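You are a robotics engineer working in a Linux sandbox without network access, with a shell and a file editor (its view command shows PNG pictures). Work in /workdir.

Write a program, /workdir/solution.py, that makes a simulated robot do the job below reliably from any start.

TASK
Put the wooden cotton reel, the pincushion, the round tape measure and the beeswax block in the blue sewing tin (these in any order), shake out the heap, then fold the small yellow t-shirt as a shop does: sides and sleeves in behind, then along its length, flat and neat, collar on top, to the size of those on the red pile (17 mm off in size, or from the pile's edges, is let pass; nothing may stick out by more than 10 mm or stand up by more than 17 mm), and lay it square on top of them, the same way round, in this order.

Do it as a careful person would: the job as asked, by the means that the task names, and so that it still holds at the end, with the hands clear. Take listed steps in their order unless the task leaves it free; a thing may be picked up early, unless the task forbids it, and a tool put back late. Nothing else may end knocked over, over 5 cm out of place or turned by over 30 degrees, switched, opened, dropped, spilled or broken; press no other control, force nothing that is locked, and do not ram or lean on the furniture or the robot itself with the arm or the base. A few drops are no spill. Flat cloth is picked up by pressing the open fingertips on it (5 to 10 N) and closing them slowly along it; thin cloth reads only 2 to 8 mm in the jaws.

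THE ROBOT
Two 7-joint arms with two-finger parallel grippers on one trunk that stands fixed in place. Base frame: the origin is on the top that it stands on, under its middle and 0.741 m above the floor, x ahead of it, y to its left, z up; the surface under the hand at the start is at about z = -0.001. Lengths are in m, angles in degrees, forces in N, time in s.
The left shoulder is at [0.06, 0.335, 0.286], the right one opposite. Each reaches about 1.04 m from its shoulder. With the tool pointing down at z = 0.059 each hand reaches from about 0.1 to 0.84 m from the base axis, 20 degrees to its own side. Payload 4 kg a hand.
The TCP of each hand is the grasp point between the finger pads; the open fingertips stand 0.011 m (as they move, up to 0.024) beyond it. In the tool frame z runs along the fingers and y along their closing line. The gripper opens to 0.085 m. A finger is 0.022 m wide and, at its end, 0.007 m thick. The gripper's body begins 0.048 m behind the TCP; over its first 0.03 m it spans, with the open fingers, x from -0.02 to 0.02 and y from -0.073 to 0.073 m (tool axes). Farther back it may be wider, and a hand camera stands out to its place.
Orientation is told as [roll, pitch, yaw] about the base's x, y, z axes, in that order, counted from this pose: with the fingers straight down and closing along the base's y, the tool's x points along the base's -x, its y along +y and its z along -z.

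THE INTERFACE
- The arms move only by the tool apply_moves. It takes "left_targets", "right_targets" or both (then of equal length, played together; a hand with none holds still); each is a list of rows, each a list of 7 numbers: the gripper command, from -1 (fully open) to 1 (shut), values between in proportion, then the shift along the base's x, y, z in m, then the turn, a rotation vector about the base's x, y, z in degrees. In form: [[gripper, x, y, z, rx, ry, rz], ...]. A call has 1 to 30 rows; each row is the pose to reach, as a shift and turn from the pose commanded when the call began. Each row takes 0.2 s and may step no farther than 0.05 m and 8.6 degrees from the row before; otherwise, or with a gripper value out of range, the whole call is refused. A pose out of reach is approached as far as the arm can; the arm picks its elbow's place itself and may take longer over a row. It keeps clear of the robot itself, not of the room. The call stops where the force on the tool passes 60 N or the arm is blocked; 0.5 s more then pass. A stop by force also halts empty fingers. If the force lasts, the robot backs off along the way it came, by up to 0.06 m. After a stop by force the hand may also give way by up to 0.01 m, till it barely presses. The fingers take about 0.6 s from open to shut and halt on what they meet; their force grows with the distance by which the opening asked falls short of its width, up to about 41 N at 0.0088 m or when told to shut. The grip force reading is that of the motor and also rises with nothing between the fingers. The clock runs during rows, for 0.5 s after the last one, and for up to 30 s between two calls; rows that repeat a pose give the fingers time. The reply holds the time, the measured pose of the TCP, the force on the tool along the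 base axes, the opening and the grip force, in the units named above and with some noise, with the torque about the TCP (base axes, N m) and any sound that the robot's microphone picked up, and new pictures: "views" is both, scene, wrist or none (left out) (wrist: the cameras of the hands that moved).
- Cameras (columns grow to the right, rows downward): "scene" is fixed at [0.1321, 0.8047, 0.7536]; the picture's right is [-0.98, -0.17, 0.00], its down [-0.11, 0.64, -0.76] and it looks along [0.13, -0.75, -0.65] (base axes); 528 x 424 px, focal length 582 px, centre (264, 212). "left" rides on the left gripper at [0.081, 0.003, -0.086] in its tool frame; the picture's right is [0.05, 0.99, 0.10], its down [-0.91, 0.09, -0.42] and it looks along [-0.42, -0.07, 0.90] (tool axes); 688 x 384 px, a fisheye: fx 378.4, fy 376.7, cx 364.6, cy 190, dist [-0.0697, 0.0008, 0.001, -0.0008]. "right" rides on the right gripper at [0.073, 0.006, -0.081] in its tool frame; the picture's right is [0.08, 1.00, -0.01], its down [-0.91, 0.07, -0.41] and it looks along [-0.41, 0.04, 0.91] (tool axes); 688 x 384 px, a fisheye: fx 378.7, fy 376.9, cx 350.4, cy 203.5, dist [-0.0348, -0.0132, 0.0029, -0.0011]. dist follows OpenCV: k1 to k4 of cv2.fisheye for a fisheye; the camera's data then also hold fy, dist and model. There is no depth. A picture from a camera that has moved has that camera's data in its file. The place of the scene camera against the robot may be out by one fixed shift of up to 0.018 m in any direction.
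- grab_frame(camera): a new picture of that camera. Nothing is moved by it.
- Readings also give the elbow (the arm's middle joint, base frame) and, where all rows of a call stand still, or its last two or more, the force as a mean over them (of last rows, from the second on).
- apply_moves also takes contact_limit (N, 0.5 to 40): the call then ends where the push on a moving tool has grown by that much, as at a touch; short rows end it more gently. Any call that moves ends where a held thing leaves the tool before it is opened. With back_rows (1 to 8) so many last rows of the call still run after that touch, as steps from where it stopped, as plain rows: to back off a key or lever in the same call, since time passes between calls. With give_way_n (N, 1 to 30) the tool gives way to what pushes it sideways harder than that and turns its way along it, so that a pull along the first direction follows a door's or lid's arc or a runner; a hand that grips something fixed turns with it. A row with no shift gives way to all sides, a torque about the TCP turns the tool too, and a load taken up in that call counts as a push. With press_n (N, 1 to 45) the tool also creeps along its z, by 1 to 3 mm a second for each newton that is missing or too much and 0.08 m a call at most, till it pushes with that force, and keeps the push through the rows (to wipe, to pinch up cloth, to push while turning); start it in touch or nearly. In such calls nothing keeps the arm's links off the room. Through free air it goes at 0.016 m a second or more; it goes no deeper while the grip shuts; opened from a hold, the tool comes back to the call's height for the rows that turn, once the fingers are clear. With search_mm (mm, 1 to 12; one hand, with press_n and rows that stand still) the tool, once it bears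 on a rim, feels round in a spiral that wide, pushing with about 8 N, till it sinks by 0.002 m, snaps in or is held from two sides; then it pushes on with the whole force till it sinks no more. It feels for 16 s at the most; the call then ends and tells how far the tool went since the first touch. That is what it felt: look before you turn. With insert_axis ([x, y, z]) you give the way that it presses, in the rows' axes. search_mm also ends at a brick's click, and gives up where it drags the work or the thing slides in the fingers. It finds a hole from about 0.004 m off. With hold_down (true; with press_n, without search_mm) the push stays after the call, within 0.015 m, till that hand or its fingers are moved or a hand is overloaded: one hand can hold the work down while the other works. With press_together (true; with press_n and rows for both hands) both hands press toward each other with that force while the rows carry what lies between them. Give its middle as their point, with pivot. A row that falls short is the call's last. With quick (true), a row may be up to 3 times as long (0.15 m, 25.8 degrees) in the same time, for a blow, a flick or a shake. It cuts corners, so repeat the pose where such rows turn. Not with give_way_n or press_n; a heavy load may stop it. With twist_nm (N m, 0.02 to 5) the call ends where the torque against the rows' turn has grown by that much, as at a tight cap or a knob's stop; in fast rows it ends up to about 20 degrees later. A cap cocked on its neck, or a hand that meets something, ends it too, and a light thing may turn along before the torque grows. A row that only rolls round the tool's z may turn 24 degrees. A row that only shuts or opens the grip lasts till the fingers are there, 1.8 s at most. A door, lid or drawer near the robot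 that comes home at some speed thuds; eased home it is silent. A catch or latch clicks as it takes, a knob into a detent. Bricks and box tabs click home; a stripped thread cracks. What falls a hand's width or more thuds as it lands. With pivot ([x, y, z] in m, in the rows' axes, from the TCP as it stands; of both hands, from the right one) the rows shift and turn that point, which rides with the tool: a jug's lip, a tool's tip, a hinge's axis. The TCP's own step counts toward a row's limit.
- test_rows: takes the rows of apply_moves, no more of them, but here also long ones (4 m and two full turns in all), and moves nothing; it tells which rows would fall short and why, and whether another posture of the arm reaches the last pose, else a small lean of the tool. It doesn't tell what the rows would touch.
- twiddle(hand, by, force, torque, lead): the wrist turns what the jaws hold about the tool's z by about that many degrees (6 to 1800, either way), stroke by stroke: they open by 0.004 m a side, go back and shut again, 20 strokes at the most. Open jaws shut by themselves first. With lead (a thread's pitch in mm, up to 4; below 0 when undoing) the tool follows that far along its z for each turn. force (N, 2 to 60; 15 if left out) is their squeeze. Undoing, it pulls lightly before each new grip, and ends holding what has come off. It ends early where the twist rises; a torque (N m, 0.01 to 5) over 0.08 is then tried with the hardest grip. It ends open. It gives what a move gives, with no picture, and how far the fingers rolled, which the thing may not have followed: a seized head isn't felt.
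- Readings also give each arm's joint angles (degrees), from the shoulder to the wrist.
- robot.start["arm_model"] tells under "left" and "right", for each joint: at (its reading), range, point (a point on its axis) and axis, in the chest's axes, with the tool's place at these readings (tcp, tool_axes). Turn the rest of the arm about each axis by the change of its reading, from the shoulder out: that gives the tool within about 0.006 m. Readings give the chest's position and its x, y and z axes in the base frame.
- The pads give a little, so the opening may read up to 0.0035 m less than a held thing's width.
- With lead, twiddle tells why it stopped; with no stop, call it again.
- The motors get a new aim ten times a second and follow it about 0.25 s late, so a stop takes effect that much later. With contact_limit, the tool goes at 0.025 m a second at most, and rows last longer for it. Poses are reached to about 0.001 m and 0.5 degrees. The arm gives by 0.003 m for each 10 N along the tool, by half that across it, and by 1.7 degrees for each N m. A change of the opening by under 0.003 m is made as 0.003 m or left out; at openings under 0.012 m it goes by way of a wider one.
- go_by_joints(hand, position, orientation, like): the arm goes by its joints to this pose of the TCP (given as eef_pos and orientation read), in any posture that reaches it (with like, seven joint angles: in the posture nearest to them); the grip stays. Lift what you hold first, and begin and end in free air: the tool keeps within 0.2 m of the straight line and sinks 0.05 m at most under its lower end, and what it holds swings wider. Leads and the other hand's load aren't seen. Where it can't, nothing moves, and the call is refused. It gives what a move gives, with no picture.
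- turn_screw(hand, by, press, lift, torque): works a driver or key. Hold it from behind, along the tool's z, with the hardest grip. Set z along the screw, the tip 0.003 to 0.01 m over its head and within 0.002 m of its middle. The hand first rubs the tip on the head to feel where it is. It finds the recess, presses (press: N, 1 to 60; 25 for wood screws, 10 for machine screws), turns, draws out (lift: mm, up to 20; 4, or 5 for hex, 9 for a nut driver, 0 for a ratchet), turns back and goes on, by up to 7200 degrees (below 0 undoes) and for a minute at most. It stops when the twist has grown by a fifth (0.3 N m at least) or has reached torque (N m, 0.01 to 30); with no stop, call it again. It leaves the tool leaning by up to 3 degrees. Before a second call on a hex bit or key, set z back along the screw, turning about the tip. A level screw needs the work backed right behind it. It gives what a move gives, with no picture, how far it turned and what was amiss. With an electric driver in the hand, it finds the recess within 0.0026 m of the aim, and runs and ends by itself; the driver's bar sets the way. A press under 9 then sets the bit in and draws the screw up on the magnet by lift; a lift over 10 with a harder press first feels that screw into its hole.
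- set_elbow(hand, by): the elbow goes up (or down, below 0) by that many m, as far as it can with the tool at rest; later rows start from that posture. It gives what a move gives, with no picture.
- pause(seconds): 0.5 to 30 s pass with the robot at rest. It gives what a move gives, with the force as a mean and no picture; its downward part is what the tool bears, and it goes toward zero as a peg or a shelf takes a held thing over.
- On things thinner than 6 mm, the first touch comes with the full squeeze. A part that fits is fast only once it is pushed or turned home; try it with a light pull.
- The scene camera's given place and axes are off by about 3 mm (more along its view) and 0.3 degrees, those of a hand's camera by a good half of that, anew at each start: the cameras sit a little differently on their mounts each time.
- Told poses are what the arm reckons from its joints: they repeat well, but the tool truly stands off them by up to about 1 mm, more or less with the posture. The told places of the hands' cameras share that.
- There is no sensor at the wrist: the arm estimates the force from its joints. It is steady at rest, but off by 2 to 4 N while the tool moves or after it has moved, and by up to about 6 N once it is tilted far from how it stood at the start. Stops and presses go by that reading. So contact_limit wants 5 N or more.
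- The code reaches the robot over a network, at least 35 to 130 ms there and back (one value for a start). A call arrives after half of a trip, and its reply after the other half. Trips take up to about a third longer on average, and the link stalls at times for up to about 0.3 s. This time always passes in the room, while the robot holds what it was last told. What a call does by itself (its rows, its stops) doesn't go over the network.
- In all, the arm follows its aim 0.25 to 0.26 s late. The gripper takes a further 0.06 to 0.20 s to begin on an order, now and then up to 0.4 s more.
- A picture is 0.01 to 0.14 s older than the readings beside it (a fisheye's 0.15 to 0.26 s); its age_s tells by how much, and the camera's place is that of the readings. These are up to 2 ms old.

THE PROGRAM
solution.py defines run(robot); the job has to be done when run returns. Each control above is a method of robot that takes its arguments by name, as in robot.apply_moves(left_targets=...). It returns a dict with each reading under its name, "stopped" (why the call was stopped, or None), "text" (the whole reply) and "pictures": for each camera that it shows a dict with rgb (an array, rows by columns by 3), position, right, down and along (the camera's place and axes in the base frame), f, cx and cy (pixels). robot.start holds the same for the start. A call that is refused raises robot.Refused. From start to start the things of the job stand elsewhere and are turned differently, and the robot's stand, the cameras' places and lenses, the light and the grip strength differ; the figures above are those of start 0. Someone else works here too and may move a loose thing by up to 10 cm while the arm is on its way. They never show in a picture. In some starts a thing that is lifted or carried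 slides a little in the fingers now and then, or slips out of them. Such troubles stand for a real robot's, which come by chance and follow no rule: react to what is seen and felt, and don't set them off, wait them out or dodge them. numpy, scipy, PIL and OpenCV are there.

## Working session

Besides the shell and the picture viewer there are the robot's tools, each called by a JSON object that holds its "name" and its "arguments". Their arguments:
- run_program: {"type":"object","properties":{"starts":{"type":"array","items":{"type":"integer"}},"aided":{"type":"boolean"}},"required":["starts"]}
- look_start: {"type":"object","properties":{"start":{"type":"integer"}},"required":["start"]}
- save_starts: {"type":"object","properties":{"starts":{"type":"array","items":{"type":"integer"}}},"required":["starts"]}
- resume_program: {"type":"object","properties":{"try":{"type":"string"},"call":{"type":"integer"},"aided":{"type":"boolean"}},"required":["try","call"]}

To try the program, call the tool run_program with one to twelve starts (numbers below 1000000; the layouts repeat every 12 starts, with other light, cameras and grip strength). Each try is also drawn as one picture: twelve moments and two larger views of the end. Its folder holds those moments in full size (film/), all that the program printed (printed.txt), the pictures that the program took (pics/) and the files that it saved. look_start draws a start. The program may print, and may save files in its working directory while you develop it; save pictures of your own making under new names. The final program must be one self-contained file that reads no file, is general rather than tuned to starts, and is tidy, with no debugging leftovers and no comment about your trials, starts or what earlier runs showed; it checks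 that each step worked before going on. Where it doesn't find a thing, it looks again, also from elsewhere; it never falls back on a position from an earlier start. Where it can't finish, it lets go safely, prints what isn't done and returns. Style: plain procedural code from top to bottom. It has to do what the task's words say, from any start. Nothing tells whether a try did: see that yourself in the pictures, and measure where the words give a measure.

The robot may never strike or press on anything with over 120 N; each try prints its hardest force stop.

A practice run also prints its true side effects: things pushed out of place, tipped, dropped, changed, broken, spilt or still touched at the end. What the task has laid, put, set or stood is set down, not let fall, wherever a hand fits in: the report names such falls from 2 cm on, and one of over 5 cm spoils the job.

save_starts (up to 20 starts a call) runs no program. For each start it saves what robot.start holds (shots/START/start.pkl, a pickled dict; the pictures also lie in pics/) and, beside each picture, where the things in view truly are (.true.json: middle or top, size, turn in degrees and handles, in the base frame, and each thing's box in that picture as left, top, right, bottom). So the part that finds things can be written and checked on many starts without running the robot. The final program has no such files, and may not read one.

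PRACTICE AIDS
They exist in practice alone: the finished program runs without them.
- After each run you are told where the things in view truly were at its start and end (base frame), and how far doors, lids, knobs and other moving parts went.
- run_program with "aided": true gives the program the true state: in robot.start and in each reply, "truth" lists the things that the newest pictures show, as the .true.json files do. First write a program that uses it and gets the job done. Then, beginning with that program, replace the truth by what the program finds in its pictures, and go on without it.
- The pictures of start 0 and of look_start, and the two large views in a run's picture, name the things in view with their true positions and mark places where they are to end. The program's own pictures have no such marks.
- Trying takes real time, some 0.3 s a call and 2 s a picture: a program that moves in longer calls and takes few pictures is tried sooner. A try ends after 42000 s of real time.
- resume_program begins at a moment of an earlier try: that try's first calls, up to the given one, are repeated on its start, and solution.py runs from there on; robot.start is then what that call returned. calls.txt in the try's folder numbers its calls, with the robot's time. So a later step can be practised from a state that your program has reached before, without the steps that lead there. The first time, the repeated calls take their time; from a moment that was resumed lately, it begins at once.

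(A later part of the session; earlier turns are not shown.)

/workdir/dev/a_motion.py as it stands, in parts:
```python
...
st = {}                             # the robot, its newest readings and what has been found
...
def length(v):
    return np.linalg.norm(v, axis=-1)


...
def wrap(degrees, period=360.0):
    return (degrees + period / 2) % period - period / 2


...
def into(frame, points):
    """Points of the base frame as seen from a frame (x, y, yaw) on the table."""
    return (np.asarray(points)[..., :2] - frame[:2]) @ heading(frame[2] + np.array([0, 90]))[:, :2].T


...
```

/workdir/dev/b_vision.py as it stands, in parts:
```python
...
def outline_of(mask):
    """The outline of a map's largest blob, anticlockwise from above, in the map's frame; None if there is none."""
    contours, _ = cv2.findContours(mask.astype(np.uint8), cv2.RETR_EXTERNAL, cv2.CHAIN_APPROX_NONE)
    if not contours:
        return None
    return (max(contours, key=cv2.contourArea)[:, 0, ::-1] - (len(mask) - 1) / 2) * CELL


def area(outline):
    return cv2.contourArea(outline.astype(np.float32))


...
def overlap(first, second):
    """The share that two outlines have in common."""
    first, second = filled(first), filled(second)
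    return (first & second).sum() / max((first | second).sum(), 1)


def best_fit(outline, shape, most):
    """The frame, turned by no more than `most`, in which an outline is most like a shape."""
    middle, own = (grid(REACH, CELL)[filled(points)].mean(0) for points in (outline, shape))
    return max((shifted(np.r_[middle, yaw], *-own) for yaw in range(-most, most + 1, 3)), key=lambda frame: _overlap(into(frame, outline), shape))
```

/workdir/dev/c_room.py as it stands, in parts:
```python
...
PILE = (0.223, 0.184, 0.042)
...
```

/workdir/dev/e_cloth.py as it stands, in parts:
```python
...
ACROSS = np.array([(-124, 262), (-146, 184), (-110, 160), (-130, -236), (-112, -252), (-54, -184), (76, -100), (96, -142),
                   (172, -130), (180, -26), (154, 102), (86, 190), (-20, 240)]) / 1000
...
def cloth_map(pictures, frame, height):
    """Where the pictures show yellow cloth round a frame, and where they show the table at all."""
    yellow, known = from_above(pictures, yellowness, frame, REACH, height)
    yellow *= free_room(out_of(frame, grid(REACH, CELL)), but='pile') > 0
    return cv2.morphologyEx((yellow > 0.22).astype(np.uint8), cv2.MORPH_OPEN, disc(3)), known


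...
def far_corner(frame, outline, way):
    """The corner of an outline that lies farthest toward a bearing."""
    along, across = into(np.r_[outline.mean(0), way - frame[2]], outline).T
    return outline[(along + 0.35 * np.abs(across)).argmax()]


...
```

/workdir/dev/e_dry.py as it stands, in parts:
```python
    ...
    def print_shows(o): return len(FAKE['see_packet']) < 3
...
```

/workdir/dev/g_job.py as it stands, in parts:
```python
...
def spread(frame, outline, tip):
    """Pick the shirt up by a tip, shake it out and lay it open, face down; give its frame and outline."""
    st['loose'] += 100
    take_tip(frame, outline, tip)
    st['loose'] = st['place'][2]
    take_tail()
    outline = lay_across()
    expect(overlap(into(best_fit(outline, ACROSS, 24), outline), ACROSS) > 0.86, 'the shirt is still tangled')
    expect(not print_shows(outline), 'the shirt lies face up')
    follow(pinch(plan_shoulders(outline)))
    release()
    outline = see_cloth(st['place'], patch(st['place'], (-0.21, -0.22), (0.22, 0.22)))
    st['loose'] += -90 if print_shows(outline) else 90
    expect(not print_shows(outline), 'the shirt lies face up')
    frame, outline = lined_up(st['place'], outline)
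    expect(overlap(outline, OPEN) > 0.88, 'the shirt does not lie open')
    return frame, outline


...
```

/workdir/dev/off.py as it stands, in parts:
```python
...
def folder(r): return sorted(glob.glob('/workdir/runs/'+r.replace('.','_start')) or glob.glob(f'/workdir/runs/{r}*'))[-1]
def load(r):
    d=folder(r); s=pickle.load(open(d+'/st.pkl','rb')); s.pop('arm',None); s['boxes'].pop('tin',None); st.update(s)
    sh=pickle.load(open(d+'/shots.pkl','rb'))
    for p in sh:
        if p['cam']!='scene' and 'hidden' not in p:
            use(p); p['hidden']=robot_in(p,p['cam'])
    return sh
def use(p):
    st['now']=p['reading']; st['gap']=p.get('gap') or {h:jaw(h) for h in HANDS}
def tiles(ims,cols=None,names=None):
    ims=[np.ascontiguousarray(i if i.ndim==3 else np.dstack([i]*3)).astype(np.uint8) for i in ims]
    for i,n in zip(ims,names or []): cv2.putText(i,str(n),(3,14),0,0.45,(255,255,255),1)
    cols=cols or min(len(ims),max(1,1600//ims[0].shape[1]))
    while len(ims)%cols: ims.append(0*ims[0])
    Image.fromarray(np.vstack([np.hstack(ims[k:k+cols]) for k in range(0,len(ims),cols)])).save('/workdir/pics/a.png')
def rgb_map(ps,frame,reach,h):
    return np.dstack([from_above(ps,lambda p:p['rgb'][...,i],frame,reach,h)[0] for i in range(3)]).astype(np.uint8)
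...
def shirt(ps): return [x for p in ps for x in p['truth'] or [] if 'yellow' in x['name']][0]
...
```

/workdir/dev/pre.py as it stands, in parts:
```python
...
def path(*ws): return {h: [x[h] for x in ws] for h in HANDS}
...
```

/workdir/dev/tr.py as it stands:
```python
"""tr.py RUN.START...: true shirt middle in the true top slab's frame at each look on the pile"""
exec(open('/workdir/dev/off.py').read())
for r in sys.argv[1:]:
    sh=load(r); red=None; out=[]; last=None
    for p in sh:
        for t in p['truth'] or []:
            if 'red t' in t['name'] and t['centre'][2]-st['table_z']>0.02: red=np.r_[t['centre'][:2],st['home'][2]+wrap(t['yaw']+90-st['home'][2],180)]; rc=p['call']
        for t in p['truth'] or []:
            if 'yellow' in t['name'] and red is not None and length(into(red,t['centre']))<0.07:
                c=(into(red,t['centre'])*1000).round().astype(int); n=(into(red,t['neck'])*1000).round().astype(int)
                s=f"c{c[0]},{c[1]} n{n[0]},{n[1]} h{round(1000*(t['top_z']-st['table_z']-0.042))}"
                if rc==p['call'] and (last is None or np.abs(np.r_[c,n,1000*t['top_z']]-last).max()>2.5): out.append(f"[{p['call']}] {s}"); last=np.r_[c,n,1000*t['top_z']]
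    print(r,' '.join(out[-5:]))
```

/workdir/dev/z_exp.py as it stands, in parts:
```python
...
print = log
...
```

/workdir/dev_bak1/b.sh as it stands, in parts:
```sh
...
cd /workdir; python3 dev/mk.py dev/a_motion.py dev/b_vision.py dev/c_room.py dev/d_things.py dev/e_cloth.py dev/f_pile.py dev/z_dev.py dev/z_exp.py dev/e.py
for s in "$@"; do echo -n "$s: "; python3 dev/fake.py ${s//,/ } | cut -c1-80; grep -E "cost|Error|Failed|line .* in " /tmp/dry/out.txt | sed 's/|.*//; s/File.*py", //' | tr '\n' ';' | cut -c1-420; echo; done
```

```bash
cd /workdir; cat dev/off.py; python3 dev/tr.py 050.24 050.26 050.27 050.29 050.30 050.33 050.34 050.35 050.40 050.55; cat dev/b_vision.py | sed -n 1,203p
```

```text
"""offline access to the solution's functions"""
import sys,pickle,glob,os,json
from PIL import Image
for _f in ('a_motion','b_vision','c_room','d_things','e_cloth','f_pile','g_job','y_params'):
    if os.path.exists(f'/workdir/dev/{_f}.py'): exec(compile(open(f'/workdir/dev/{_f}.py').read(),f'/workdir/dev/{_f}.py','exec'))
np.set_printoptions(precision=3,suppress=True,linewidth=200)
_s=pickle.load(open('/workdir/shots/0/start.pkl','rb')); read_arms(_s)
def folder(r): return sorted(glob.glob('/workdir/runs/'+r.replace('.','_start')) or glob.glob(f'/workdir/runs/{r}*'))[-1]
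def load(r):
    d=folder(r); s=pickle.load(open(d+'/st.pkl','rb')); s.pop('arm',None); s['boxes'].pop('tin',None); st.update(s)
    sh=pickle.load(open(d+'/shots.pkl','rb'))
    for p in sh:
        if p['cam']!='scene' and 'hidden' not in p:
            use(p); p['hidden']=robot_in(p,p['cam'])
    return sh
def use(p):
    st['now']=p['reading']; st['gap']=p.get('gap') or {h:jaw(h) for h in HANDS}
def tiles(ims,cols=None,names=None):
    ims=[np.ascontiguousarray(i if i.ndim==3 else np.dstack([i]*3)).astype(np.uint8) for i in ims]
    for i,n in zip(ims,names or []): cv2.putText(i,str(n),(3,14),0,0.45,(255,255,255),1)
    cols=cols or min(len(ims),max(1,1600//ims[0].shape[1]))
    while len(ims)%cols: ims.append(0*ims[0])
    Image.fromarray(np.vstack([np.hstack(ims[k:k+cols]) for k in range(0,len(ims),cols)])).save('/workdir/pics/a.png')
def rgb_map(ps,frame,reach,h):
    return np.dstack([from_above(ps,lambda p:p['rgb'][...,i],frame,reach,h)[0] for i in range(3)]).astype(np.uint8)
def cloth_at(sh,call,frame,h=0.004,back=6):
    ps=[p for p in sh if call-back<=p['call']<=call]; use(ps[-1]); st['cloth'],known=cloth_map(ps,frame,h); return outline_of(st['cloth'])
_src=open('/workdir/dev/z_dev.py').read(); exec(_src[_src.index('def why'):]); log=print
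import re
def groups_of(r):
    sh=load(r); groups=[]; cur=[]
    for l in open(folder(r)+'/out.txt'):
        if ' apply ' in l or l.startswith('## see_pile'): cur=[]
        m=re.search(r'snap#(\d+)',l)
        if m: cur.append(sh[int(m[1])])
        if l.startswith('## see_cloth') and cur: groups.append(cur); cur=[]
    return groups
def shirt(ps): return [x for p in ps for x in p['truth'] or [] if 'yellow' in x['name']][0]
def T(u,v,h=0): return out_of(st['table'],(u,v),h)
050.24 [172] c28,-3 n135,-1 h36 [184] c-6,-2 n103,8 h36 [222] c-8,-1 n103,9 h27
050.26 [179] c30,-14 n133,-7 h39 [196] c7,-8 n107,22 h50 [201] c8,-7 n107,22 h44 [240] c9,-8 n112,20 h31
050.27 [188] c45,-8 n141,2 h43 [193] c41,-8 n137,1 h41 [199] c9,-5 n111,13 h42 [220] c8,-4 n108,14 h41 [256] c8,-5 n109,15 h34
050.29 [372] c8,-5 n108,16 h38 [377] c6,-3 n104,20 h38 [385] c-13,-4 n87,5 h45 [390] c-15,-5 n87,4 h40 [428] c-14,-5 n88,6 h30
050.30 [505] c28,-2 n132,5 h35 [513] c9,2 n114,21 h39 [526] c-1,4 n105,18 h39 [531] c-4,4 n102,17 h37 [589] c-4,4 n105,19 h29
050.33 [451] c49,-11 n152,-25 h34 [456] c44,-10 n148,-25 h34 [464] c-1,-2 n109,-12 h35 [515] c0,-3 n112,-15 h29 [523] c1,-1 n116,-10 h30
050.34 [184] c26,-6 n125,-11 h46 [189] c27,-6 n125,-11 h42 [195] c9,-3 n108,4 h42 [206] c-10,-2 n88,-1 h41 [244] c-9,-1 n92,1 h36
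050.35 [303] c6,-10 n115,-25 h43 [308] c7,-10 n115,-24 h40 [382] c8,-10 n118,-24 h27 [393] c10,-9 n121,-19 h28 [404] c10,-7 n125,-16 h31
050.40 [265] c37,13 n136,24 h42 [288] c-2,9 n103,11 h38 [355] c-1,9 n108,13 h31
050.55 [245] c29,2 n134,5 h41 [295] c2,2 n110,1 h45 [300] c1,1 n108,1 h42 [386] c2,1 n111,3 h28 [401] c2,2 n112,7 h28


# ---------------------------------------------------------------- pictures

CELL, REACH = 0.002, 0.4            # a pixel of a map of the table, and how far a map reaches from its middle


def project(picture, points):
    """Where points of the base frame lie in a hand camera's picture."""
    offset = np.asarray(points) - picture['position']
    x, y, z = offset @ picture['right'], offset @ picture['down'], offset @ picture['along']
    radius = np.hypot(x, y) + 1e-9
    angle = np.minimum(np.arctan2(radius, z), 1.35)
    scale = angle * np.polyval([*picture['dist'][::-1], 1], angle * angle) / radius
    return np.stack([picture['cx'] + picture['f'] * x * scale, picture['cy'] + picture['fy'] * y * scale], -1)


def rays(picture, pixels):
    """The directions in which a hand camera sees these pixels."""
    flat = (np.asarray(pixels, float) - [picture['cx'], picture['cy']]) / [picture['f'], picture['fy']]
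    angle = length(flat)
    for _ in range(8):
        angle = length(flat) / np.polyval([*picture['dist'][::-1], 1], angle * angle)
    across = unit(flat) @ np.array([picture['right'], picture['down']])
    return across * np.sin(angle)[..., None] + np.cos(angle)[..., None] * picture['along']


def on_level(picture, pixels, height):
    """Where these pixels lie if they are at this height above the table."""
    directions = rays(picture, pixels)
    return picture['position'] + directions * (st['table_z'] + height - picture['position'][2]) / np.minimum(directions[..., 2:], -0.01)


def robot_in(picture, hand):
    """The pixels that the robot's own parts hide."""
    hidden = np.zeros(picture['rgb'].shape[:2], np.uint8)
    tip, axes = pose(hand)
    half = jaw(hand) / 2
    for side in (-1, 1):
        finger = [(x, side * y, z) for x in (-0.014, 0.014) for y, z in
                  ((half - 0.002, 0.002), (half + 0.01, 0.002), (half - 0.002, -0.055), (half + 0.024, -0.05))]
        knuckle = [(x, side * y, z) for x in (-0.022, 0.022) for y, z in
                   ((half - 0.002, -0.04), (half + 0.022, -0.04), (0, -0.1), (half + 0.035, -0.1))]
        for part in (finger, knuckle):
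            cv2.fillConvexPoly(hidden, cv2.convexHull(project(picture, tip + part @ axes.T).astype(np.int32)), 1)
    links = [arm_balls(hand, joints(hand))[:12], arm_balls(OTHER[hand], joints(OTHER[hand]))]
    balls = np.vstack([MAST, *links, *((link[1:] + link[:-1]) / 2 for link in links)])
    sight = unit(balls[:, :3] - picture['position'])
    across = unit(np.cross(sight, [0.3, 0.5, 0.8]))
    rings = heading(np.arange(0, 360, 30))[:, :2] @ np.stack([across, np.cross(sight, across)], 1)
    for ring in project(picture, balls[:, None, :3] + rings * (balls[:, None, 3:] + 0.008))[sight @ picture['along'] > 0.2]:
        cv2.fillConvexPoly(hidden, ring.astype(np.int32), 1)
    return hidden > 0


def look(hand):
    """A new picture from a hand's camera."""
    picture = dict(st['robot'].grab_frame(camera=hand)['pictures'][hand])
    picture['hidden'] = robot_in(picture, hand)
    return picture


def colours(picture):
    return np.moveaxis(cv2.GaussianBlur(picture['rgb'].astype(np.float32), (0, 0), 0.8) + 1, -1, 0)


def yellowness(picture):
    red, green, blue = colours(picture)
    return (np.minimum(red, green) - blue) / (np.maximum(red, green) + 40)


def redness(picture):
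    red, green, _ = colours(picture)
    return 4 * (red - green) / (red + green)


def greenness(picture):
    red, green, blue = colours(picture)
    return 2.5 * (green - (red + blue) / 2 - np.maximum(np.maximum(red, blue) - green, 0)) / green


def blueness(picture):
    red, green, blue = colours(picture)
    return 3 * (blue - np.maximum(red, green)) / blue


def whiteness(picture):
    return colours(picture).min(0) / 100 - 0.8


def creaminess(picture):
    red, green, blue = colours(picture)
    return np.minimum(red, green) / 100 - 0.7 - np.maximum(blue - green, 0) / 50


def not_table(picture):
    return 3 * np.maximum.reduce([redness(picture), blueness(picture), 3 * yellowness(picture) - 0.4]) - 0.3


def grid(reach, cell):
    steps = cell * np.arange(-round(reach / cell), round(reach / cell) + 1)
    return np.stack(np.meshgrid(steps, steps, indexing='ij'), -1)


def sample(picture, values, points):
    """The values that a picture has at a grid of points, and how well it shows each of them."""
    pixels = project(picture, points).astype(np.float32)
    clear = cv2.distanceTransform(np.pad(~picture['hidden'][1:-1, 1:-1], 1).astype(np.uint8), cv2.DIST_L2, 3)
    steep = np.clip(unit(picture['position'] - points)[..., 2], 0, 1)
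    weight = cv2.remap(np.clip((clear - 1) / 10, 0, 1), pixels, None, cv2.INTER_LINEAR) * steep ** 6
    return cv2.remap(values.astype(np.float32), pixels, None, cv2.INTER_LINEAR), weight


def from_above(pictures, measure, frame, reach, height):
    """A map round a frame of what `measure` finds in the pictures, and where the map is known."""
    points = out_of(frame, grid(reach, CELL), height)
    values, weights = np.moveaxis([sample(picture, measure(picture), points) for picture in pictures], 1, 0)
    return (values * weights).sum(0) / (weights.sum(0) + 1e-9), weights.sum(0) > 1e-4


def read_cameras(start):
    """Each hand camera's data in its tool's frame, counted from the fingertips."""
    st['camera'] = {}
    for hand in HANDS:
        picture, (tip, axes) = start['pictures'][hand], pose(hand)
        st['camera'][hand] = dict(picture, position=(picture['position'] - tip) @ axes,
                                  **{key: picture[key] @ axes for key in ('right', 'down', 'along')})


def in_sight(hand, q, points):
    """For each posture, which points the camera would see above the fingers and past the other arm and the mast."""
    camera, (tip, axes, _, _) = st['camera'][hand], kinematics(hand, q)
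    pixels = project(camera, (points - tip[:, None]) @ axes)
    lowest = project(camera, [0.014, 0, 0])[1] - 6
    framed = (pixels > 8).all(-1) & (pixels < [camera['rgb'].shape[1] - 8, lowest]).all(-1)
    eye = (tip + axes @ camera['position'])[:, None]
    balls = np.vstack([MAST, arm_balls(OTHER[hand], joints(OTHER[hand])), arm_balls(hand, joints(hand))[:5]])
    to_balls, sight = balls[:, :3] - eye, points - eye
    along = np.clip(unit(sight) @ np.swapaxes(to_balls, 1, 2), 0, length(sight)[..., None])
    return framed & ((to_balls ** 2).sum(-1)[:, None] - along ** 2 > (balls[:, 3] + 0.012) ** 2).all(-1), sight


def view(points, heights=(0.42, 0.52, 0.6), most=2, enough=0.98, steep=1):
    """Pictures by the empty hands that together show these points; with more `steep`, from straighter above."""
    pictures, wanted = [], np.ones(len(points), bool)
    while len(pictures) < most and wanted.mean() > 1 - enough:
        middle, choices = points[wanted].mean(0), []
        aside = np.vstack([np.zeros(3), *(far * heading(np.arange(0, 360, 45)) for far in (0.1, 0.22))])
        eyes = np.array([at(middle + shift, height) for shift in aside for height in heights for _ in range(12)])
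        for hand in (hand for hand in HANDS if not holds(hand)):
            camera, other = st['camera'][hand], arm_balls(OTHER[hand], joints(OTHER[hand]))
            axes = np.tile([tool(facing) for facing in st['table'][2] + np.arange(0, 360, 30)], (len(eyes) // 12, 1, 1))
            swing = np.cross(axes @ rays(camera, [camera['cx'], 0.68 * camera['cy']]), unit(middle - eyes))
            axes = turn(unit(swing) * np.degrees(np.arcsin(length(swing)))[:, None]) @ axes
            q, there = postures(hand, eyes - axes @ camera['position'], axes, 0)
            cost = strain(hand, q, there, other) + np.abs(q - joints(hand)).max(1) / 60
            q, cost = np.vstack([joints(hand), q[cost < BARRED]]), np.r_[-1, cost[cost < BARRED]]
            seen, sight = in_sight(hand, q, points)
            cost += 40 * (1 - seen * np.abs(unit(sight)[..., 2]) ** steep)[:, wanted].mean(1) + 10 * length(sight).mean(1)
            for i in np.argsort(cost)[:24]:
                direct = is_free(hand, joint_line(joints(hand), q[i]), other, (0, 0)).all()
                choices.append((cost[i] - 6 * direct, hand, q[i], seen[i]))
        for _, hand, q, seen in sorted(choices, key=lambda choice: choice[0]):
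            if pictures and not (seen & wanted).any():
                return pictures
            if go_to_posture(hand, q):
                break
        pictures.append(look(hand))
        wanted &= ~in_sight(hand, joints(hand)[None], points)[0][0]
    return pictures


def disc(radius):
    return cv2.getStructuringElement(cv2.MORPH_ELLIPSE, (2 * radius + 1, 2 * radius + 1))


def outline_of(mask):
    """The outline of a map's largest blob, anticlockwise from above, in the map's frame; None if there is none."""
    contours, _ = cv2.findContours(mask.astype(np.uint8), cv2.RETR_EXTERNAL, cv2.CHAIN_APPROX_NONE)
    if not contours:
        return None
    return (max(contours, key=cv2.contourArea)[:, 0, ::-1] - (len(mask) - 1) / 2) * CELL


def area(outline):
    return cv2.contourArea(outline.astype(np.float32))


def filled(outline, reach=REACH):
    mask = np.zeros((int(2 * reach / CELL + 1.5),) * 2, np.uint8)
    return cv2.fillPoly(mask, [np.round((np.asarray(outline)[:, ::-1] + reach) / CELL).astype(np.int32)], 1) > 0


def overlap(first, second):
    """The share that two outlines have in common."""
    first, second = filled(first), filled(second)
    return (first & second).sum() / max((first | second).sum(), 1)


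def best_fit(outline, shape, most):
    """The frame, turned by no more than `most`, in which an outline is most like a shape."""
    middle, own = (grid(REACH, CELL)[filled(points)].mean(0) for points in (outline, shape))
    return max((shifted(np.r_[middle, yaw], *-own) for yaw in range(-most, most + 1, 3)), key=lambda frame: _overlap(into(frame, outline), shape))
```

```bash
cd /workdir; cat > dev/fe.py <<'E'
"""fe.py RUN.START...: error of follow_pile's estimate in the true top slab's frame; b = bottom slab's offset"""
exec(open('/workdir/dev/off.py').read())
for r in sys.argv[1:]:
    sh=load(r); out=[]
    for l in open(folder(r)+'/out.txt'):
        m=re.match(r'## (follow_pile|see_pile|tug|push) call (\d+) \(?(?:array\()?\[([^\]]*)\]',l)
        if not m: continue
        if m[1] in('tug','push'): out.append(m[1].upper()); continue
        est=np.array([float(x) for x in m[3].replace(',',' ').split()]); call=int(m[2]); top=bot=None
        for p in sh:
            if p['call']<=call:
                for t in p['truth'] or []:
                    if 'red t' in t['name']:
                        f=np.r_[t['centre'][:2],est[2]+wrap(t['yaw']+90-est[2],180)]
                        if t['centre'][2]-st['table_z']>0.02: top=f; tc=p['call']
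                        else: bot=f; bc=p['call']
        e=(into(top,est)*1000).round().astype(int)
        b='' if bot is None or bc<call-3 else ' b%d,%d'%tuple((into(top,bot)*1000).round())
        out.append(f"{m[1][0]}{call}{'?' if tc<call-3 else ''}:{e[0]},{e[1]},{round(est[2]-top[2])}{b}")
    print(r,' '.join(out))
E
python3 dev/fe.py 050.24 050.25 050.26 050.27 050.29 050.30 050.33 050.34 050.35 050.40 050.55 050.56
```

```text
050.24 s68:-2,1,0 b0,-4 s162:-3,1,0 b0,-4 f172:-3,1,0 b0,-4 f178:-1,-2,0 b0,-4 f184:-1,-2,0 b0,-4 TUG f189:-1,-2,0 b0,-4 f190:-1,-2,0 b0,-4 f224:-1,-2,0 b0,-4 f227:3,-4,0 b0,-4 f231:1,-2,2 b0,-4
050.25 s94:-6,-4,1 b3,-11 s196:1,3,1 b3,-11 PUSH s204:2,3,0 b3,-10 PUSH s212:3,1,1 b-2,-1 f227:-4,-2,3 b24,-2 f229:-4,-2,3 b24,-2 f236:-4,-3,2 b24,-2 PUSH f244:-5,5,4 b3,-1 f247:-5,5,4 b3,-1 f253:3,5,4 b3,-1 f255:5,5,4 b3,-1 TUG f262:5,-1,6 b3,-1
050.26 s72:0,-2,0 b2,-12 s169:-6,-1,0 b2,-12 f179:-3,-1,1 b4,-13 f186:-5,-2,2 b4,-13 f196:-3,-1,2 b4,-13 TUG f203:3,-2,3 b4,-13 f207:7,-1,3 b4,-13 f242:-7,-10,-3 b4,-13 f250:1,-9,-2 b4,-13 f254:4,-7,-1 b4,-13 f258:7,-5,0 b4,-13
050.27 s68:-2,0,1 b4,1 s159:-3,1,1 b4,1 PUSH s165:-2,1,1 b3,-7 PUSH s171:-2,0,1 b1,-5 PUSH s177:0,-1,1 b0,-3 f188:1,-2,1 b7,-2 f193:1,-2,1 b7,-2 f199:-1,-2,1 b7,-2 TUG f204:6,-2,1 b7,-2 PUSH f213:12,-2,1 b9,-10 PUSH f220:17,-1,4 b12,-2 f221:17,-1,4 b12,-2 f256:17,-1,4 b12,-2 f257:17,-1,4 b12,-2 f258:11,3,5 b12,-2
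050.29 s68:0,-2,0 b2,-8 s171:0,1,1 b2,-8 f183:0,1,1 b2,-8 f190:0,3,2 b2,-8 f200:-2,3,2 b2,-8 TUG f207:0,1,2 b2,-8 f213:-4,1,2 b2,-8 TUG f220:8,-1,-1 b2,-8 s348:-2,0,1 b2,-8 f359:0,0,1 b2,-8 f366:2,0,1 b2,-8 f372:-2,0,1 b2,-8 TUG f379:2,0,1 b2,-8 f385:0,0,1 b2,-8 TUG f392:0,0,1 b2,-8 f396:0,0,1 b2,-8 f430:0,0,1 b2,-8 f434:0,0,1 b2,-8 f438:-6,-1,-3 b2,-8
050.30 s71:-4,3,0 b5,1 s170:0,0,0 b5,1 PUSH s178:-3,1,1 b2,-6 PUSH s186:-5,3,1 b2,-9 PUSH s194:1,-4,1 b3,-4 PUSH s202:-2,-1,1 b1,-2 f213:-2,-1,1 b1,-2 f220:-4,1,1 b1,-2 f226:-4,1,1 b1,-2 TUG f233:-3,3,-1 b1,-2 f239:-3,3,-1 b1,-2 TUG f246:-1,3,-1 b1,-2 PUSH f254:2,2,-2 b4,-3 PUSH f262:4,2,-1 b5,3 f264:4,2,-1 b5,3 f300:3,6,-3 b5,3 f304:0,2,-2 b5,3 f308:4,5,-2 b5,3 s466:-2,3,1 b5,2 PUSH s474:-4,2,1 b3,-2 PUSH s482:2,1,1 b-1,-4 PUSH s490:-4,3,1 b0,-3 f500:-2,3,1 b1,-3 f507:-2,6,1 b1,-3 f513:-2,6,1 b1,-3 TUG f520:-2,6,1 b1,-3 f526:-6,5,1 b1,-3 TUG f533:2,5,3 b1,-3 PUSH f543:7,-2,-3 b3,-5 PUSH f551:14,1,-1 b4,2 f555:14,1,-1 b4,2 f591:14,1,-1 b4,2 f594:14,1,-1 b4,2 f598:2,6,0 b4,2
050.33 s83:-10,2,1 b3,-4 s184:-10,2,0 b3,-4 f197:2,3,-5 b25,-4 f199:2,3,-5 b25,-4 f206:-1,-2,-1 b25,-4 PUSH f214:-5,3,-2 b9,-4 f218:-5,3,-2 b9,-4 f224:-5,3,-2 b9,-4 TUG f231:-5,3,-2 b9,-4 s432:-7,3,0 b8,-4 PUSH s440:-6,4,0 b8,-4 f451:1,2,0 b19,-5 f458:-2,-2,0 b19,-5 f464:0,-2,0 b19,-5 TUG f471:0,4,0 b19,-5 PUSH f479:7,1,0 b13,-1 f483:7,1,0 b13,-1 f517:7,1,0 b13,-1 f525:7,1,0 b13,-1 f533:7,1,-1 b13,-2 f537:7,1,-1 b13,-2 f541:1,3,0 b13,-2
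050.34 s81:-3,2,1 b2,-8 s175:-2,2,1 b2,-8 f184:0,2,1 b2,-8 f189:-2,2,1 b2,-8 f195:-2,2,1 b2,-8 TUG f200:-3,4,1 b2,-8 f206:-1,4,1 b2,-8 TUG f211:-1,4,1 b2,-8 f212:-1,4,1 b2,-8 f244:-1,4,1 b2,-8 f245:-1,4,1 b2,-8 f246:-4,5,1 b2,-8
050.35 s81:-3,-2,1 b4,0 s194:-1,-1,0 b4,0 PUSH s205:-2,-2,1 b6,-8 PUSH s218:0,-2,0 b3,-4 PUSH s226:-1,-2,1 b2,-3 PUSH s235:-2,-2,0 b2,-4 f249:2,-5,2 b22,-6 f251:0,-5,2 b22,-6 f264:0,-3,2 b22,-6 PUSH f286:1,-2,3 b3,-6 f297:1,-2,3 b3,-6 f303:1,-2,3 TUG f317:5,-4,3 b3,-6 PUSH f333:12,-4,5 b8,-14 PUSH f341:6,0,5 b7,-3 f345:6,0,5 b7,-3 f384:7,-1,4 f395:1,-3,2 f406:7,-3,2 b7,-4 f410:9,-4,2 f414:11,-4,2 b7,-4
050.40 s63:-4,3,1 b4,0 s233:1,0,1 b4,0 PUSH s240:-2,0,1 b2,-8 PUSH s251:-2,2,0 b1,-7 f263:3,4,-2 b37,-6 f265:-1,5,-2 b37,-6 f270:-3,0,-2 b37,-6 PUSH f280:-2,1,-3 b5,-6 f281:-3,2,-3 b5,-6 f288:8,2,-3 b5,-6 f290:8,2,-3 b5,-6 TUG f297:8,2,-2 b5,-6 PUSH f308:2,1,0 b8,4 PUSH f318:6,4,-2 b8,4 f319:6,4,-2 b8,4 f357:6,4,-2 b8,4 f359:6,4,-2 b8,4 f360:5,10,-1 b8,4
050.55 s70:2,-1,1 b5,0 s194:-3,-3,0 b5,0 PUSH s201:1,-1,1 b5,-6 PUSH s209:1,0,1 b3,-4 PUSH s225:0,2,1 b2,0 f238:2,4,-2 b24,0 f240:-2,4,-2 b24,0 f255:0,-1,-2 b24,0 PUSH f274:1,-1,-1 f286:1,-1,-1 f295:1,-1,-1 b3,0 TUG f306:1,-1,-1 PUSH f322:11,-3,-1 b7,-7 PUSH f332:10,-1,-2 b7,-2 PUSH f340:8,3,-2 b9,3 f344:8,3,-2 b9,3 f388:8,3,-2 b9,3 f403:8,4,-3 b9,3 f407:8,4,-3 b9,3 f411:11,4,1 b9,3
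050.56 s71:-3,4,1 b2,-9 s174:-3,4,0 b2,-9 f185:1,3,1 b19,-11 f187:1,3,1 b19,-11 f194:-1,3,1 b19,-11 PUSH f203:4,1,1 b7,-11 f204:4,1,1 b7,-11 f211:4,1,1 TUG f216:8,5,1 b7,-11 f224:-4,5,1 b6,-12 f226:-4,5,1 b7,-11 TUG f231:-4,7,1
```

```bash
cd /workdir; for s in 24 25 26 27 29 30 33 34 35 40 55 56; do echo "== $s"; awk '/^## spread/{on=1} /^## see_pile|Trouble/{on=0} on&&/^## see_packet/{print} on&&/snap#/{match($0,/top [0-9.-]+/); print substr($0,RSTART,RLENGTH)}' runs/050_start$s/out.txt | sed 's/array//g; s/## see_packet call//; s/[][(),]//g; s/  */ /g' | uniq | tr '\n' ';'; echo; done
```

```text
== 24
top 0.039;top 0.044; 158 0.245 -0.356 -151 0.227 0.196;top 0.044;
== 25
top 0.04;top 0.042;top 0.06; 186 0.206 -0.297 -166 0.206 0.187;top 0.04; 192 0.199 -0.296 -166 0.24 0.182;top 0.04;
== 26
top 0.036;top 0.041;top 0.043; 165 0.196 -0.363 -168 0.226 0.19 ;top 0.043;
== 27
top 0.038;top 0.041;top 0.045; 157 0.067 -0.381 -179 0.214 0.183;top 0.045;
== 29
top 0.034;top 0.038;top 0.051; 162 0.232 -0.342 -169 0.21 0.182;top 0.045; 167 0.195 -0.351 -172 0.233 0.178;top 0.045;top 0.038;top 0.04;top 0.052; 339 0.246 -0.351 -169 0.213 0.188;top 0.046; 344 0.201 -0.363 -178 0.225 0.186;top 0.046;
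== 30
top 0.029;top 0.045;top 0.042; 166 0.095 -0.423 179 0.214 0.195;top 0.042;top 0.025;top 0.039;top 0.038; 462 0.099 -0.431 -177 0.225 0.185;top 0.038;
== 33
top 0.035;top 0.046;top 0.045; 173 0.171 -0.409 -170 0.202 0.193;top 0.033; 180 0.114 -0.425 174 0.247 0.191;top 0.033;top 0.036;top 0.049; 421 0.151 -0.427 -176 0.207 0.186;top 0.035; 428 0.144 -0.432 -175 0.242 0.185;top 0.035;
== 34
top 0.026;top 0.052; 168 0.165 -0.362 -167 0.209 0.184;top 0.036; 173 0.163 -0.359 -166 0.215 0.181;top 0.036;
== 35
top 0.029;top 0.031;top 0.042; 189 0.064 -0.353 160 0.23 0.187;top 0.042;
== 40
top 0.035;top 0.029;top 0.041;top 0.057; 215 0.078 -0.266 -178 0.209 0.201;top 0.046; 223 -0.042 -0.268 180 0.21 0.198;top 0.046; 229 -0.042 -0.268 178 0.205 0.198;top 0.046;
== 55
top 0.029;top 0.036;top 0.043; 185 0.102 -0.39 178 0.212 0.184;top 0.038; 190 0.017 -0.396 151 0.218 0.186;top 0.038;
== 56
top 0.025;top 0.033;top 0.055; 165 0.172 -0.306 -161 0.201 0.183;top 0.028; 170 0.066 -0.339 -157 0.232 0.18 ;top 0.028;
```

```bash
cd /workdir; cat dev/at.py dev/sc.py; grep -n "table_z\|## survey" runs/050_start33/out.txt | head -3
```

```text
"""at.py reach scale cols RUN.START:call,call ... : maps of the see_cloth groups that end at these calls"""
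import sys,subprocess,re,glob
args=[]
for a in sys.argv[4:]:
    r,cs=a.split(':'); calls=[]; cur=None
    for l in open('/workdir/runs/'+r.replace('.','_start')+'/out.txt'):
        if ' apply ' in l or l.startswith('## see_pile'): cur=None
        m=re.search(r'\[(\d+)\] snap#',l)
        if m: cur=int(m[1])
        if l.startswith('## see_cloth') and cur: calls.append(cur); cur=None
    args.append(r+':'+','.join(str(min(range(len(calls)),key=lambda i:abs(calls[i]-int(c)))) for c in cs.split(',')))
subprocess.run(['python3','/workdir/dev/sc.py',sys.argv[1],sys.argv[2],'c'+sys.argv[3],*args])
"""sc.py reach scale cN run.start[:i,j] : maps at each see_cloth"""
exec(open('/workdir/dev/off.py').read())
import re
reach,scale=float(sys.argv[1]),float(sys.argv[2]); ims=[];names=[];cols=None; dflt=''
for a in sys.argv[3:]:
    if a.startswith('c'): cols=int(a[1:]); continue
    if a.startswith(':'): dflt=a[1:]; continue
    r,_,ix=a.partition(':'); ix=ix or dflt; sh=load(r); groups=[]; cur=[]
    for l in open(folder(r)+'/out.txt'):
        if ' apply ' in l or l.startswith('## see_pile'): cur=[]
        m=re.search(r'snap#(\d+)',l)
        if m: cur.append(sh[int(m[1])])
        if l.startswith('## see_cloth') and cur: groups.append(cur); cur=[]
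    for i in ([int(x) for x in ix.split(',')] if ix else range(len(groups))):
        if i>=len(groups) or -i>len(groups): ims.append(None); names.append(''); continue
        ps=groups[i]; lv=ps[0].get('level',0.008); fr=st['pile'].copy() if lv>0.04 else st['place'].copy()
        o=outline_of(cv2.morphologyEx((from_above(ps,yellowness,fr,0.5,lv)[0]>0.25).astype(np.uint8),cv2.MORPH_OPEN,disc(5)))
        if o is not None and lv<0.04: fr[:2]=out_of(fr,(o.min(0)+o.max(0))/2)[:2]
        CELL=0.002/scale; im=np.ascontiguousarray(rgb_map(ps,fr,reach,lv)[::-1,::-1]); n=len(im); px=lambda p:((reach-into(fr,p)[:,::-1])/CELL).astype(np.int32)
        for k in np.arange(0,2*reach,0.05): cv2.line(im,(int(k/CELL),n-6),(int(k/CELL),n),(255,255,255),1)
        if lv>0.04: cv2.polylines(im,[px(out_of(fr,CORNERS))],1,(255,255,255))
        for t in [x for p in ps for x in p['truth'] or [] if 'yellow' in x['name']][:1]:
            for c in px(t['own_corners']+[t['neck']]): cv2.circle(im,tuple(c.tolist()),2,(255,0,0),-1)
            cv2.putText(im,f"{t['top_z']-st['table_z']-0.042*(lv>0.04):.3f} {t['lies_open']}",(3,n-10),0,0.4,(255,255,255),1)
        CELL=0.002; ims.append(im); names.append(f'{r}:{i} c{ps[-1]["call"]}')
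z=0*next(i for i in ims if i is not None)
tiles([z if i is None else i for i in ims],cols,names)
16:## survey call 14 (array([  0.747,  -0.309, 101.   ]), np.float64(-0.008399963445918906))
```

```bash
cd /workdir; python3 dev/at.py 0.15 1.7 6 050.25:186,192 050.33:173,180,421,428 050.34:168,173 050.40:215,223 050.55:185,190 050.56:165,170 050.29:162,167,339,344
```

```text
(no output)
```

View /workdir/pics/a.png

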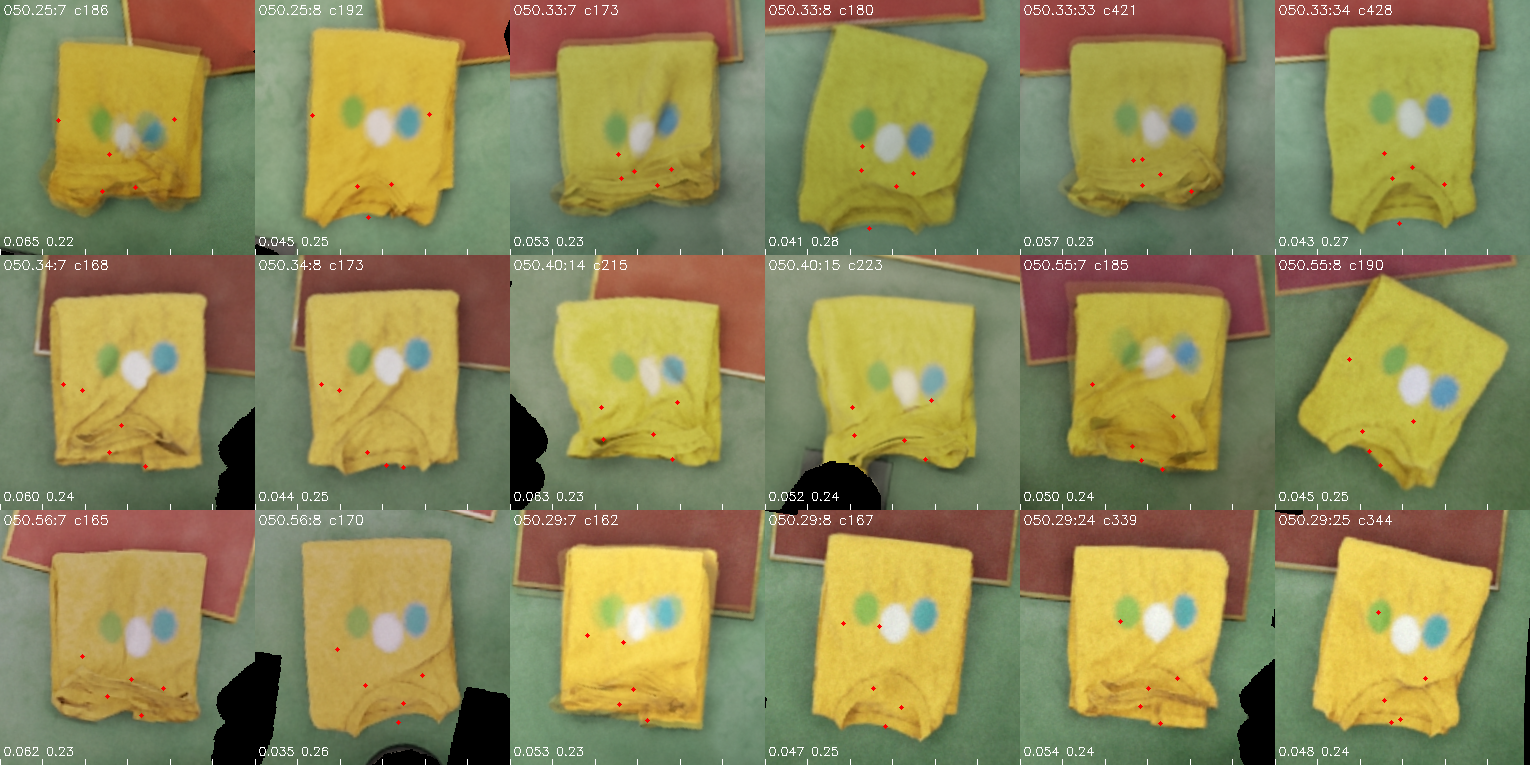

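```bash
cd /workdir; python3 - <<'E'
exec(open('/workdir/dev/off.py').read())
sh=load('050.33')
for t in sh[-3]['truth']:
    if 't-shirt' in t['name']: print(t)
print(PILE)
E
cat dev/out.py; python3 dev/out.py 050.24 050.26 050.27 050.29 050.30 050.33 050.34 050.35 050.40 050.55
```

```text
{'name': 'small yellow t-shirt', 'centre': [-0.023, 0.498, 0.044], 'corners': [[0.105, 0.441, 0.033], [0.055, 0.608, 0.034], [-0.147, 0.554, 0.04], [-0.101, 0.394, 0.043]], 'top_z': 0.064, 'own_corners': [[0.039, 0.569, 0.041], [0.046, 0.515, 0.042], [0.026, 0.533, 0.038], [0.016, 0.485, 0.055]], 'lies_open': 0.27, 'neck': [0.091, 0.52, 0.032]}
{'name': 'folded red t-shirt', 'centre': [-0.024, 0.497, 0.023], 'size': [0.189, 0.229, 0.021], 'yaw': -74.0, 'tilt': 0, 'foot_top_z': [0.012, 0.033]}
{'name': 'folded red t-shirt', 'centre': [-0.011, 0.499, 0.002], 'size': [0.189, 0.229, 0.021], 'yaw': -78.0, 'tilt': 0, 'foot_top_z': [-0.011, 0.014]}
(0.223, 0.184, 0.042)
"""out.py RUN.START...: size, stick-out and edges at the last see_stack"""
exec(open('/workdir/dev/off.py').read())
def sides(o):
    xs,ys=np.linspace(-0.085,0.085,35),np.linspace(-0.07,0.07,29)
    med=np.array([np.median(edge(o[:,::-1],ys,1)),-np.median(edge(o[:,::-1],ys,-1)),np.median(edge(o,xs,1)),-np.median(edge(o,xs,-1))])
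    return med,np.array([o[:,0].max(),-o[:,0].min(),o[:,1].max(),-o[:,1].min()])
ims=[]
for r in sys.argv[1:]:
    gs=groups_of(r); pile=st['pile'].copy(); res=''
    on=[g for g in gs if g[0].get('level',0)>0.045]
    if not on: continue
    k=[i for i,g in enumerate(gs) if g[0].get('level',0)<0.045][-1]
    for ps in (gs[k],on[-1]):
        use(ps[-1]); lv=ps[0]['level']; near=pile if lv>0.045 else np.r_[ps[0]['mid'][:2],st['place'][2]+180]
        o=outline_of(cloth_map(ps,near,lv)[0]); rough=best_fit(o,CORNERS,36); pk,o=packet_of(shifted(near,*rough),into(rough,o))
        med,mx=sides(o); f=lambda v:str((np.array(v)*1000).round().astype(int))
        res+=f' | size {f([med[0]+med[1],med[2]+med[3]])} out(c,f,l,r) {f(mx-med)} steep {np.degrees(np.arccos(unit(ps[0]["position"]-at(pk))[2])):.0f}'
    print(r,res)
050.24  | size [207 188] out(c,f,l,r) [17  3  3  4] steep 0 | size [214 188] out(c,f,l,r) [12  2  2  2] steep 0
050.26  | size [213 179] out(c,f,l,r) [8 2 5 2] steep 0 | size [216 178] out(c,f,l,r) [6 3 5 4] steep 0
050.27  | size [208 172] out(c,f,l,r) [4 2 7 5] steep 0 | size [212 172] out(c,f,l,r) [4 4 4 4] steep 1
050.29  | size [208 176] out(c,f,l,r) [14  2  7  5] steep 0 | size [216 182] out(c,f,l,r) [7 2 3 2] steep 0
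050.30  | size [214 180] out(c,f,l,r) [8 2 4 4] steep 11 | size [216 185] out(c,f,l,r) [7 3 3 2] steep 0
050.33  | size [227 174] out(c,f,l,r) [10  0  5  2] steep 0 | size [228 176] out(c,f,l,r) [6 2 0 4] steep 0
050.34  | size [207 176] out(c,f,l,r) [6 1 5 3] steep 0 | size [212 176] out(c,f,l,r) [4 4 2 6] steep 1
050.35  | size [221 177] out(c,f,l,r) [ 9  2  4 10] steep 0 | size [222 176] out(c,f,l,r) [4 2 2 4] steep 0
050.40  | size [193 183] out(c,f,l,r) [14  4  6 10] steep 0 | size [218 186] out(c,f,l,r) [10  2  2  6] steep 1
050.55  | size [207 178] out(c,f,l,r) [7 2 4 2] steep 11 | size [220 178] out(c,f,l,r) [10  2  1  4] steep 0
```

```bash
cd /workdir; cat > /tmp/ac2.py <<'E'
exec(open('/workdir/dev/off.py').read())
ims=[];names=[]
for d in sorted(glob.glob('/workdir/runs/04[89]_*')+glob.glob('/workdir/runs/050_*')):
    r=os.path.basename(d).replace('_start','.')
    if 'still tangled' not in open(d+'/out.txt').read() and 'face up' not in open(d+'/out.txt').read(): continue
    try: sh=load(r)
    except Exception: continue
    cur=[];last=None
    for l in open(d+'/out.txt'):
        if ' apply ' in l: cur=[]
        m=re.search(r'snap#(\d+)',l)
        if m: cur.append(sh[int(m[1])])
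        if 'still tangled' in l or 'face up' in l:
            ps=cur; use(ps[-1]); fr=st['across']; st['cloth'],_=cloth_map(ps,fr,0.008); o=outline_of(st['cloth'])
            try: t=shirt(ps)
            except Exception: continue
            oc=into(fr,np.array(t['own_corners']+[t['neck']]))
            def nm(p): k=length(oc-p).argmin(); return f'{k}({1000*length(oc[k]-p):.0f})'
            like=[overlap(into(best_fit(o,S,24),o),S) for S in (ACROSS,ACROSS*[1,-1])]
            print(r,ps[-1]['call'],l.split()[-1],np.round(like,2),'print',int(print_shows(o)),'area %.3f'%area(o),*[f'{w}:'+nm(far_corner(fr,o,fr[2]+w)) for w in (100,45,0,-45,-70,-100)])
            CELL=0.003; im=np.ascontiguousarray(rgb_map(ps,fr,0.3,0.008)[::-1,::-1])
            for k,c in enumerate(((0.3-oc[:,::-1])/CELL).astype(int)): cv2.putText(im,str(k),(int(c[0])-4,int(c[1])+4),0,0.4,(0,0,255),1)
            CELL=0.002; ims.append(im); names.append(f'{r} {ps[-1]["call"]}')
tiles(ims,8,names)
E
python3 /tmp/ac2.py
```

```text
050.25 317 tangled [0.83 0.78] print 0 area 0.099 100:3(37) 45:0(43) 0:1(10) -45:1(10) -70:2(17) -100:2(27)
050.25 345 tangled [0.67 0.69] print 0 area 0.076 100:1(22) 45:1(16) 0:0(11) -45:3(57) -70:3(60) -100:3(79)
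050.25 375 tangled [0.38 0.38] print 0 area 0.040 100:0(41) 45:1(44) 0:1(44) -45:1(54) -70:2(53) -100:4(40)
050.25 423 tangled [0.75 0.85] print 1 area 0.092 100:0(64) 45:3(11) 0:3(11) -45:2(39) -70:2(4) -100:2(9)
050.29 265 tangled [0.69 0.75] print 0 area 0.083 100:1(23) 45:2(14) 0:2(3) -45:4(56) -70:3(8) -100:3(4)
050.30 381 tangled [0.73 0.78] print 0 area 0.084 100:1(8) 45:2(10) 0:2(10) -45:3(11) -70:3(11) -100:3(59)
050.33 266 tangled [0.56 0.55] print 0 area 0.063 100:4(63) 45:4(63) 0:3(75) -45:0(53) -70:0(83) -100:0(83)
050.33 292 tangled [0.69 0.69] print 0 area 0.079 100:3(88) 45:3(9) 0:2(33) -45:1(16) -70:1(16) -100:1(29)
050.33 317 tangled [0.75 0.86] print 1 area 0.093 100:0(36) 45:3(1) 0:3(1) -45:4(58) -70:2(8) -100:2(14)
050.33 343 tangled [0.82 0.74] print 1 area 0.090 100:3(16) 45:3(46) 0:2(7) -45:2(15) -70:1(41) -100:1(45)
050.56 275 tangled [0.68 0.71] print 0 area 0.083 100:1(69) 45:0(82) 0:0(82) -45:3(22) -70:4(39) -100:4(47)
050.56 302 tangled [0.67 0.68] print 0 area 0.080 100:0(25) 45:0(35) 0:2(17) -45:2(75) -70:4(40) -100:4(21)
050.56 330 tangled [0.56 0.59] print 0 area 0.066 100:2(12) 45:2(14) 0:1(12) -45:3(2) -70:0(13) -100:3(8)
050.56 358 tangled [0.63 0.65] print 0 area 0.077 100:1(19) 45:0(3) 0:0(3) -45:3(13) -70:3(13) -100:3(13)
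050.56 385 tangled [0.61 0.65] print 0 area 0.079 100:0(5) 45:1(18) 0:1(18) -45:2(9) -70:2(17) -100:4(48)
```

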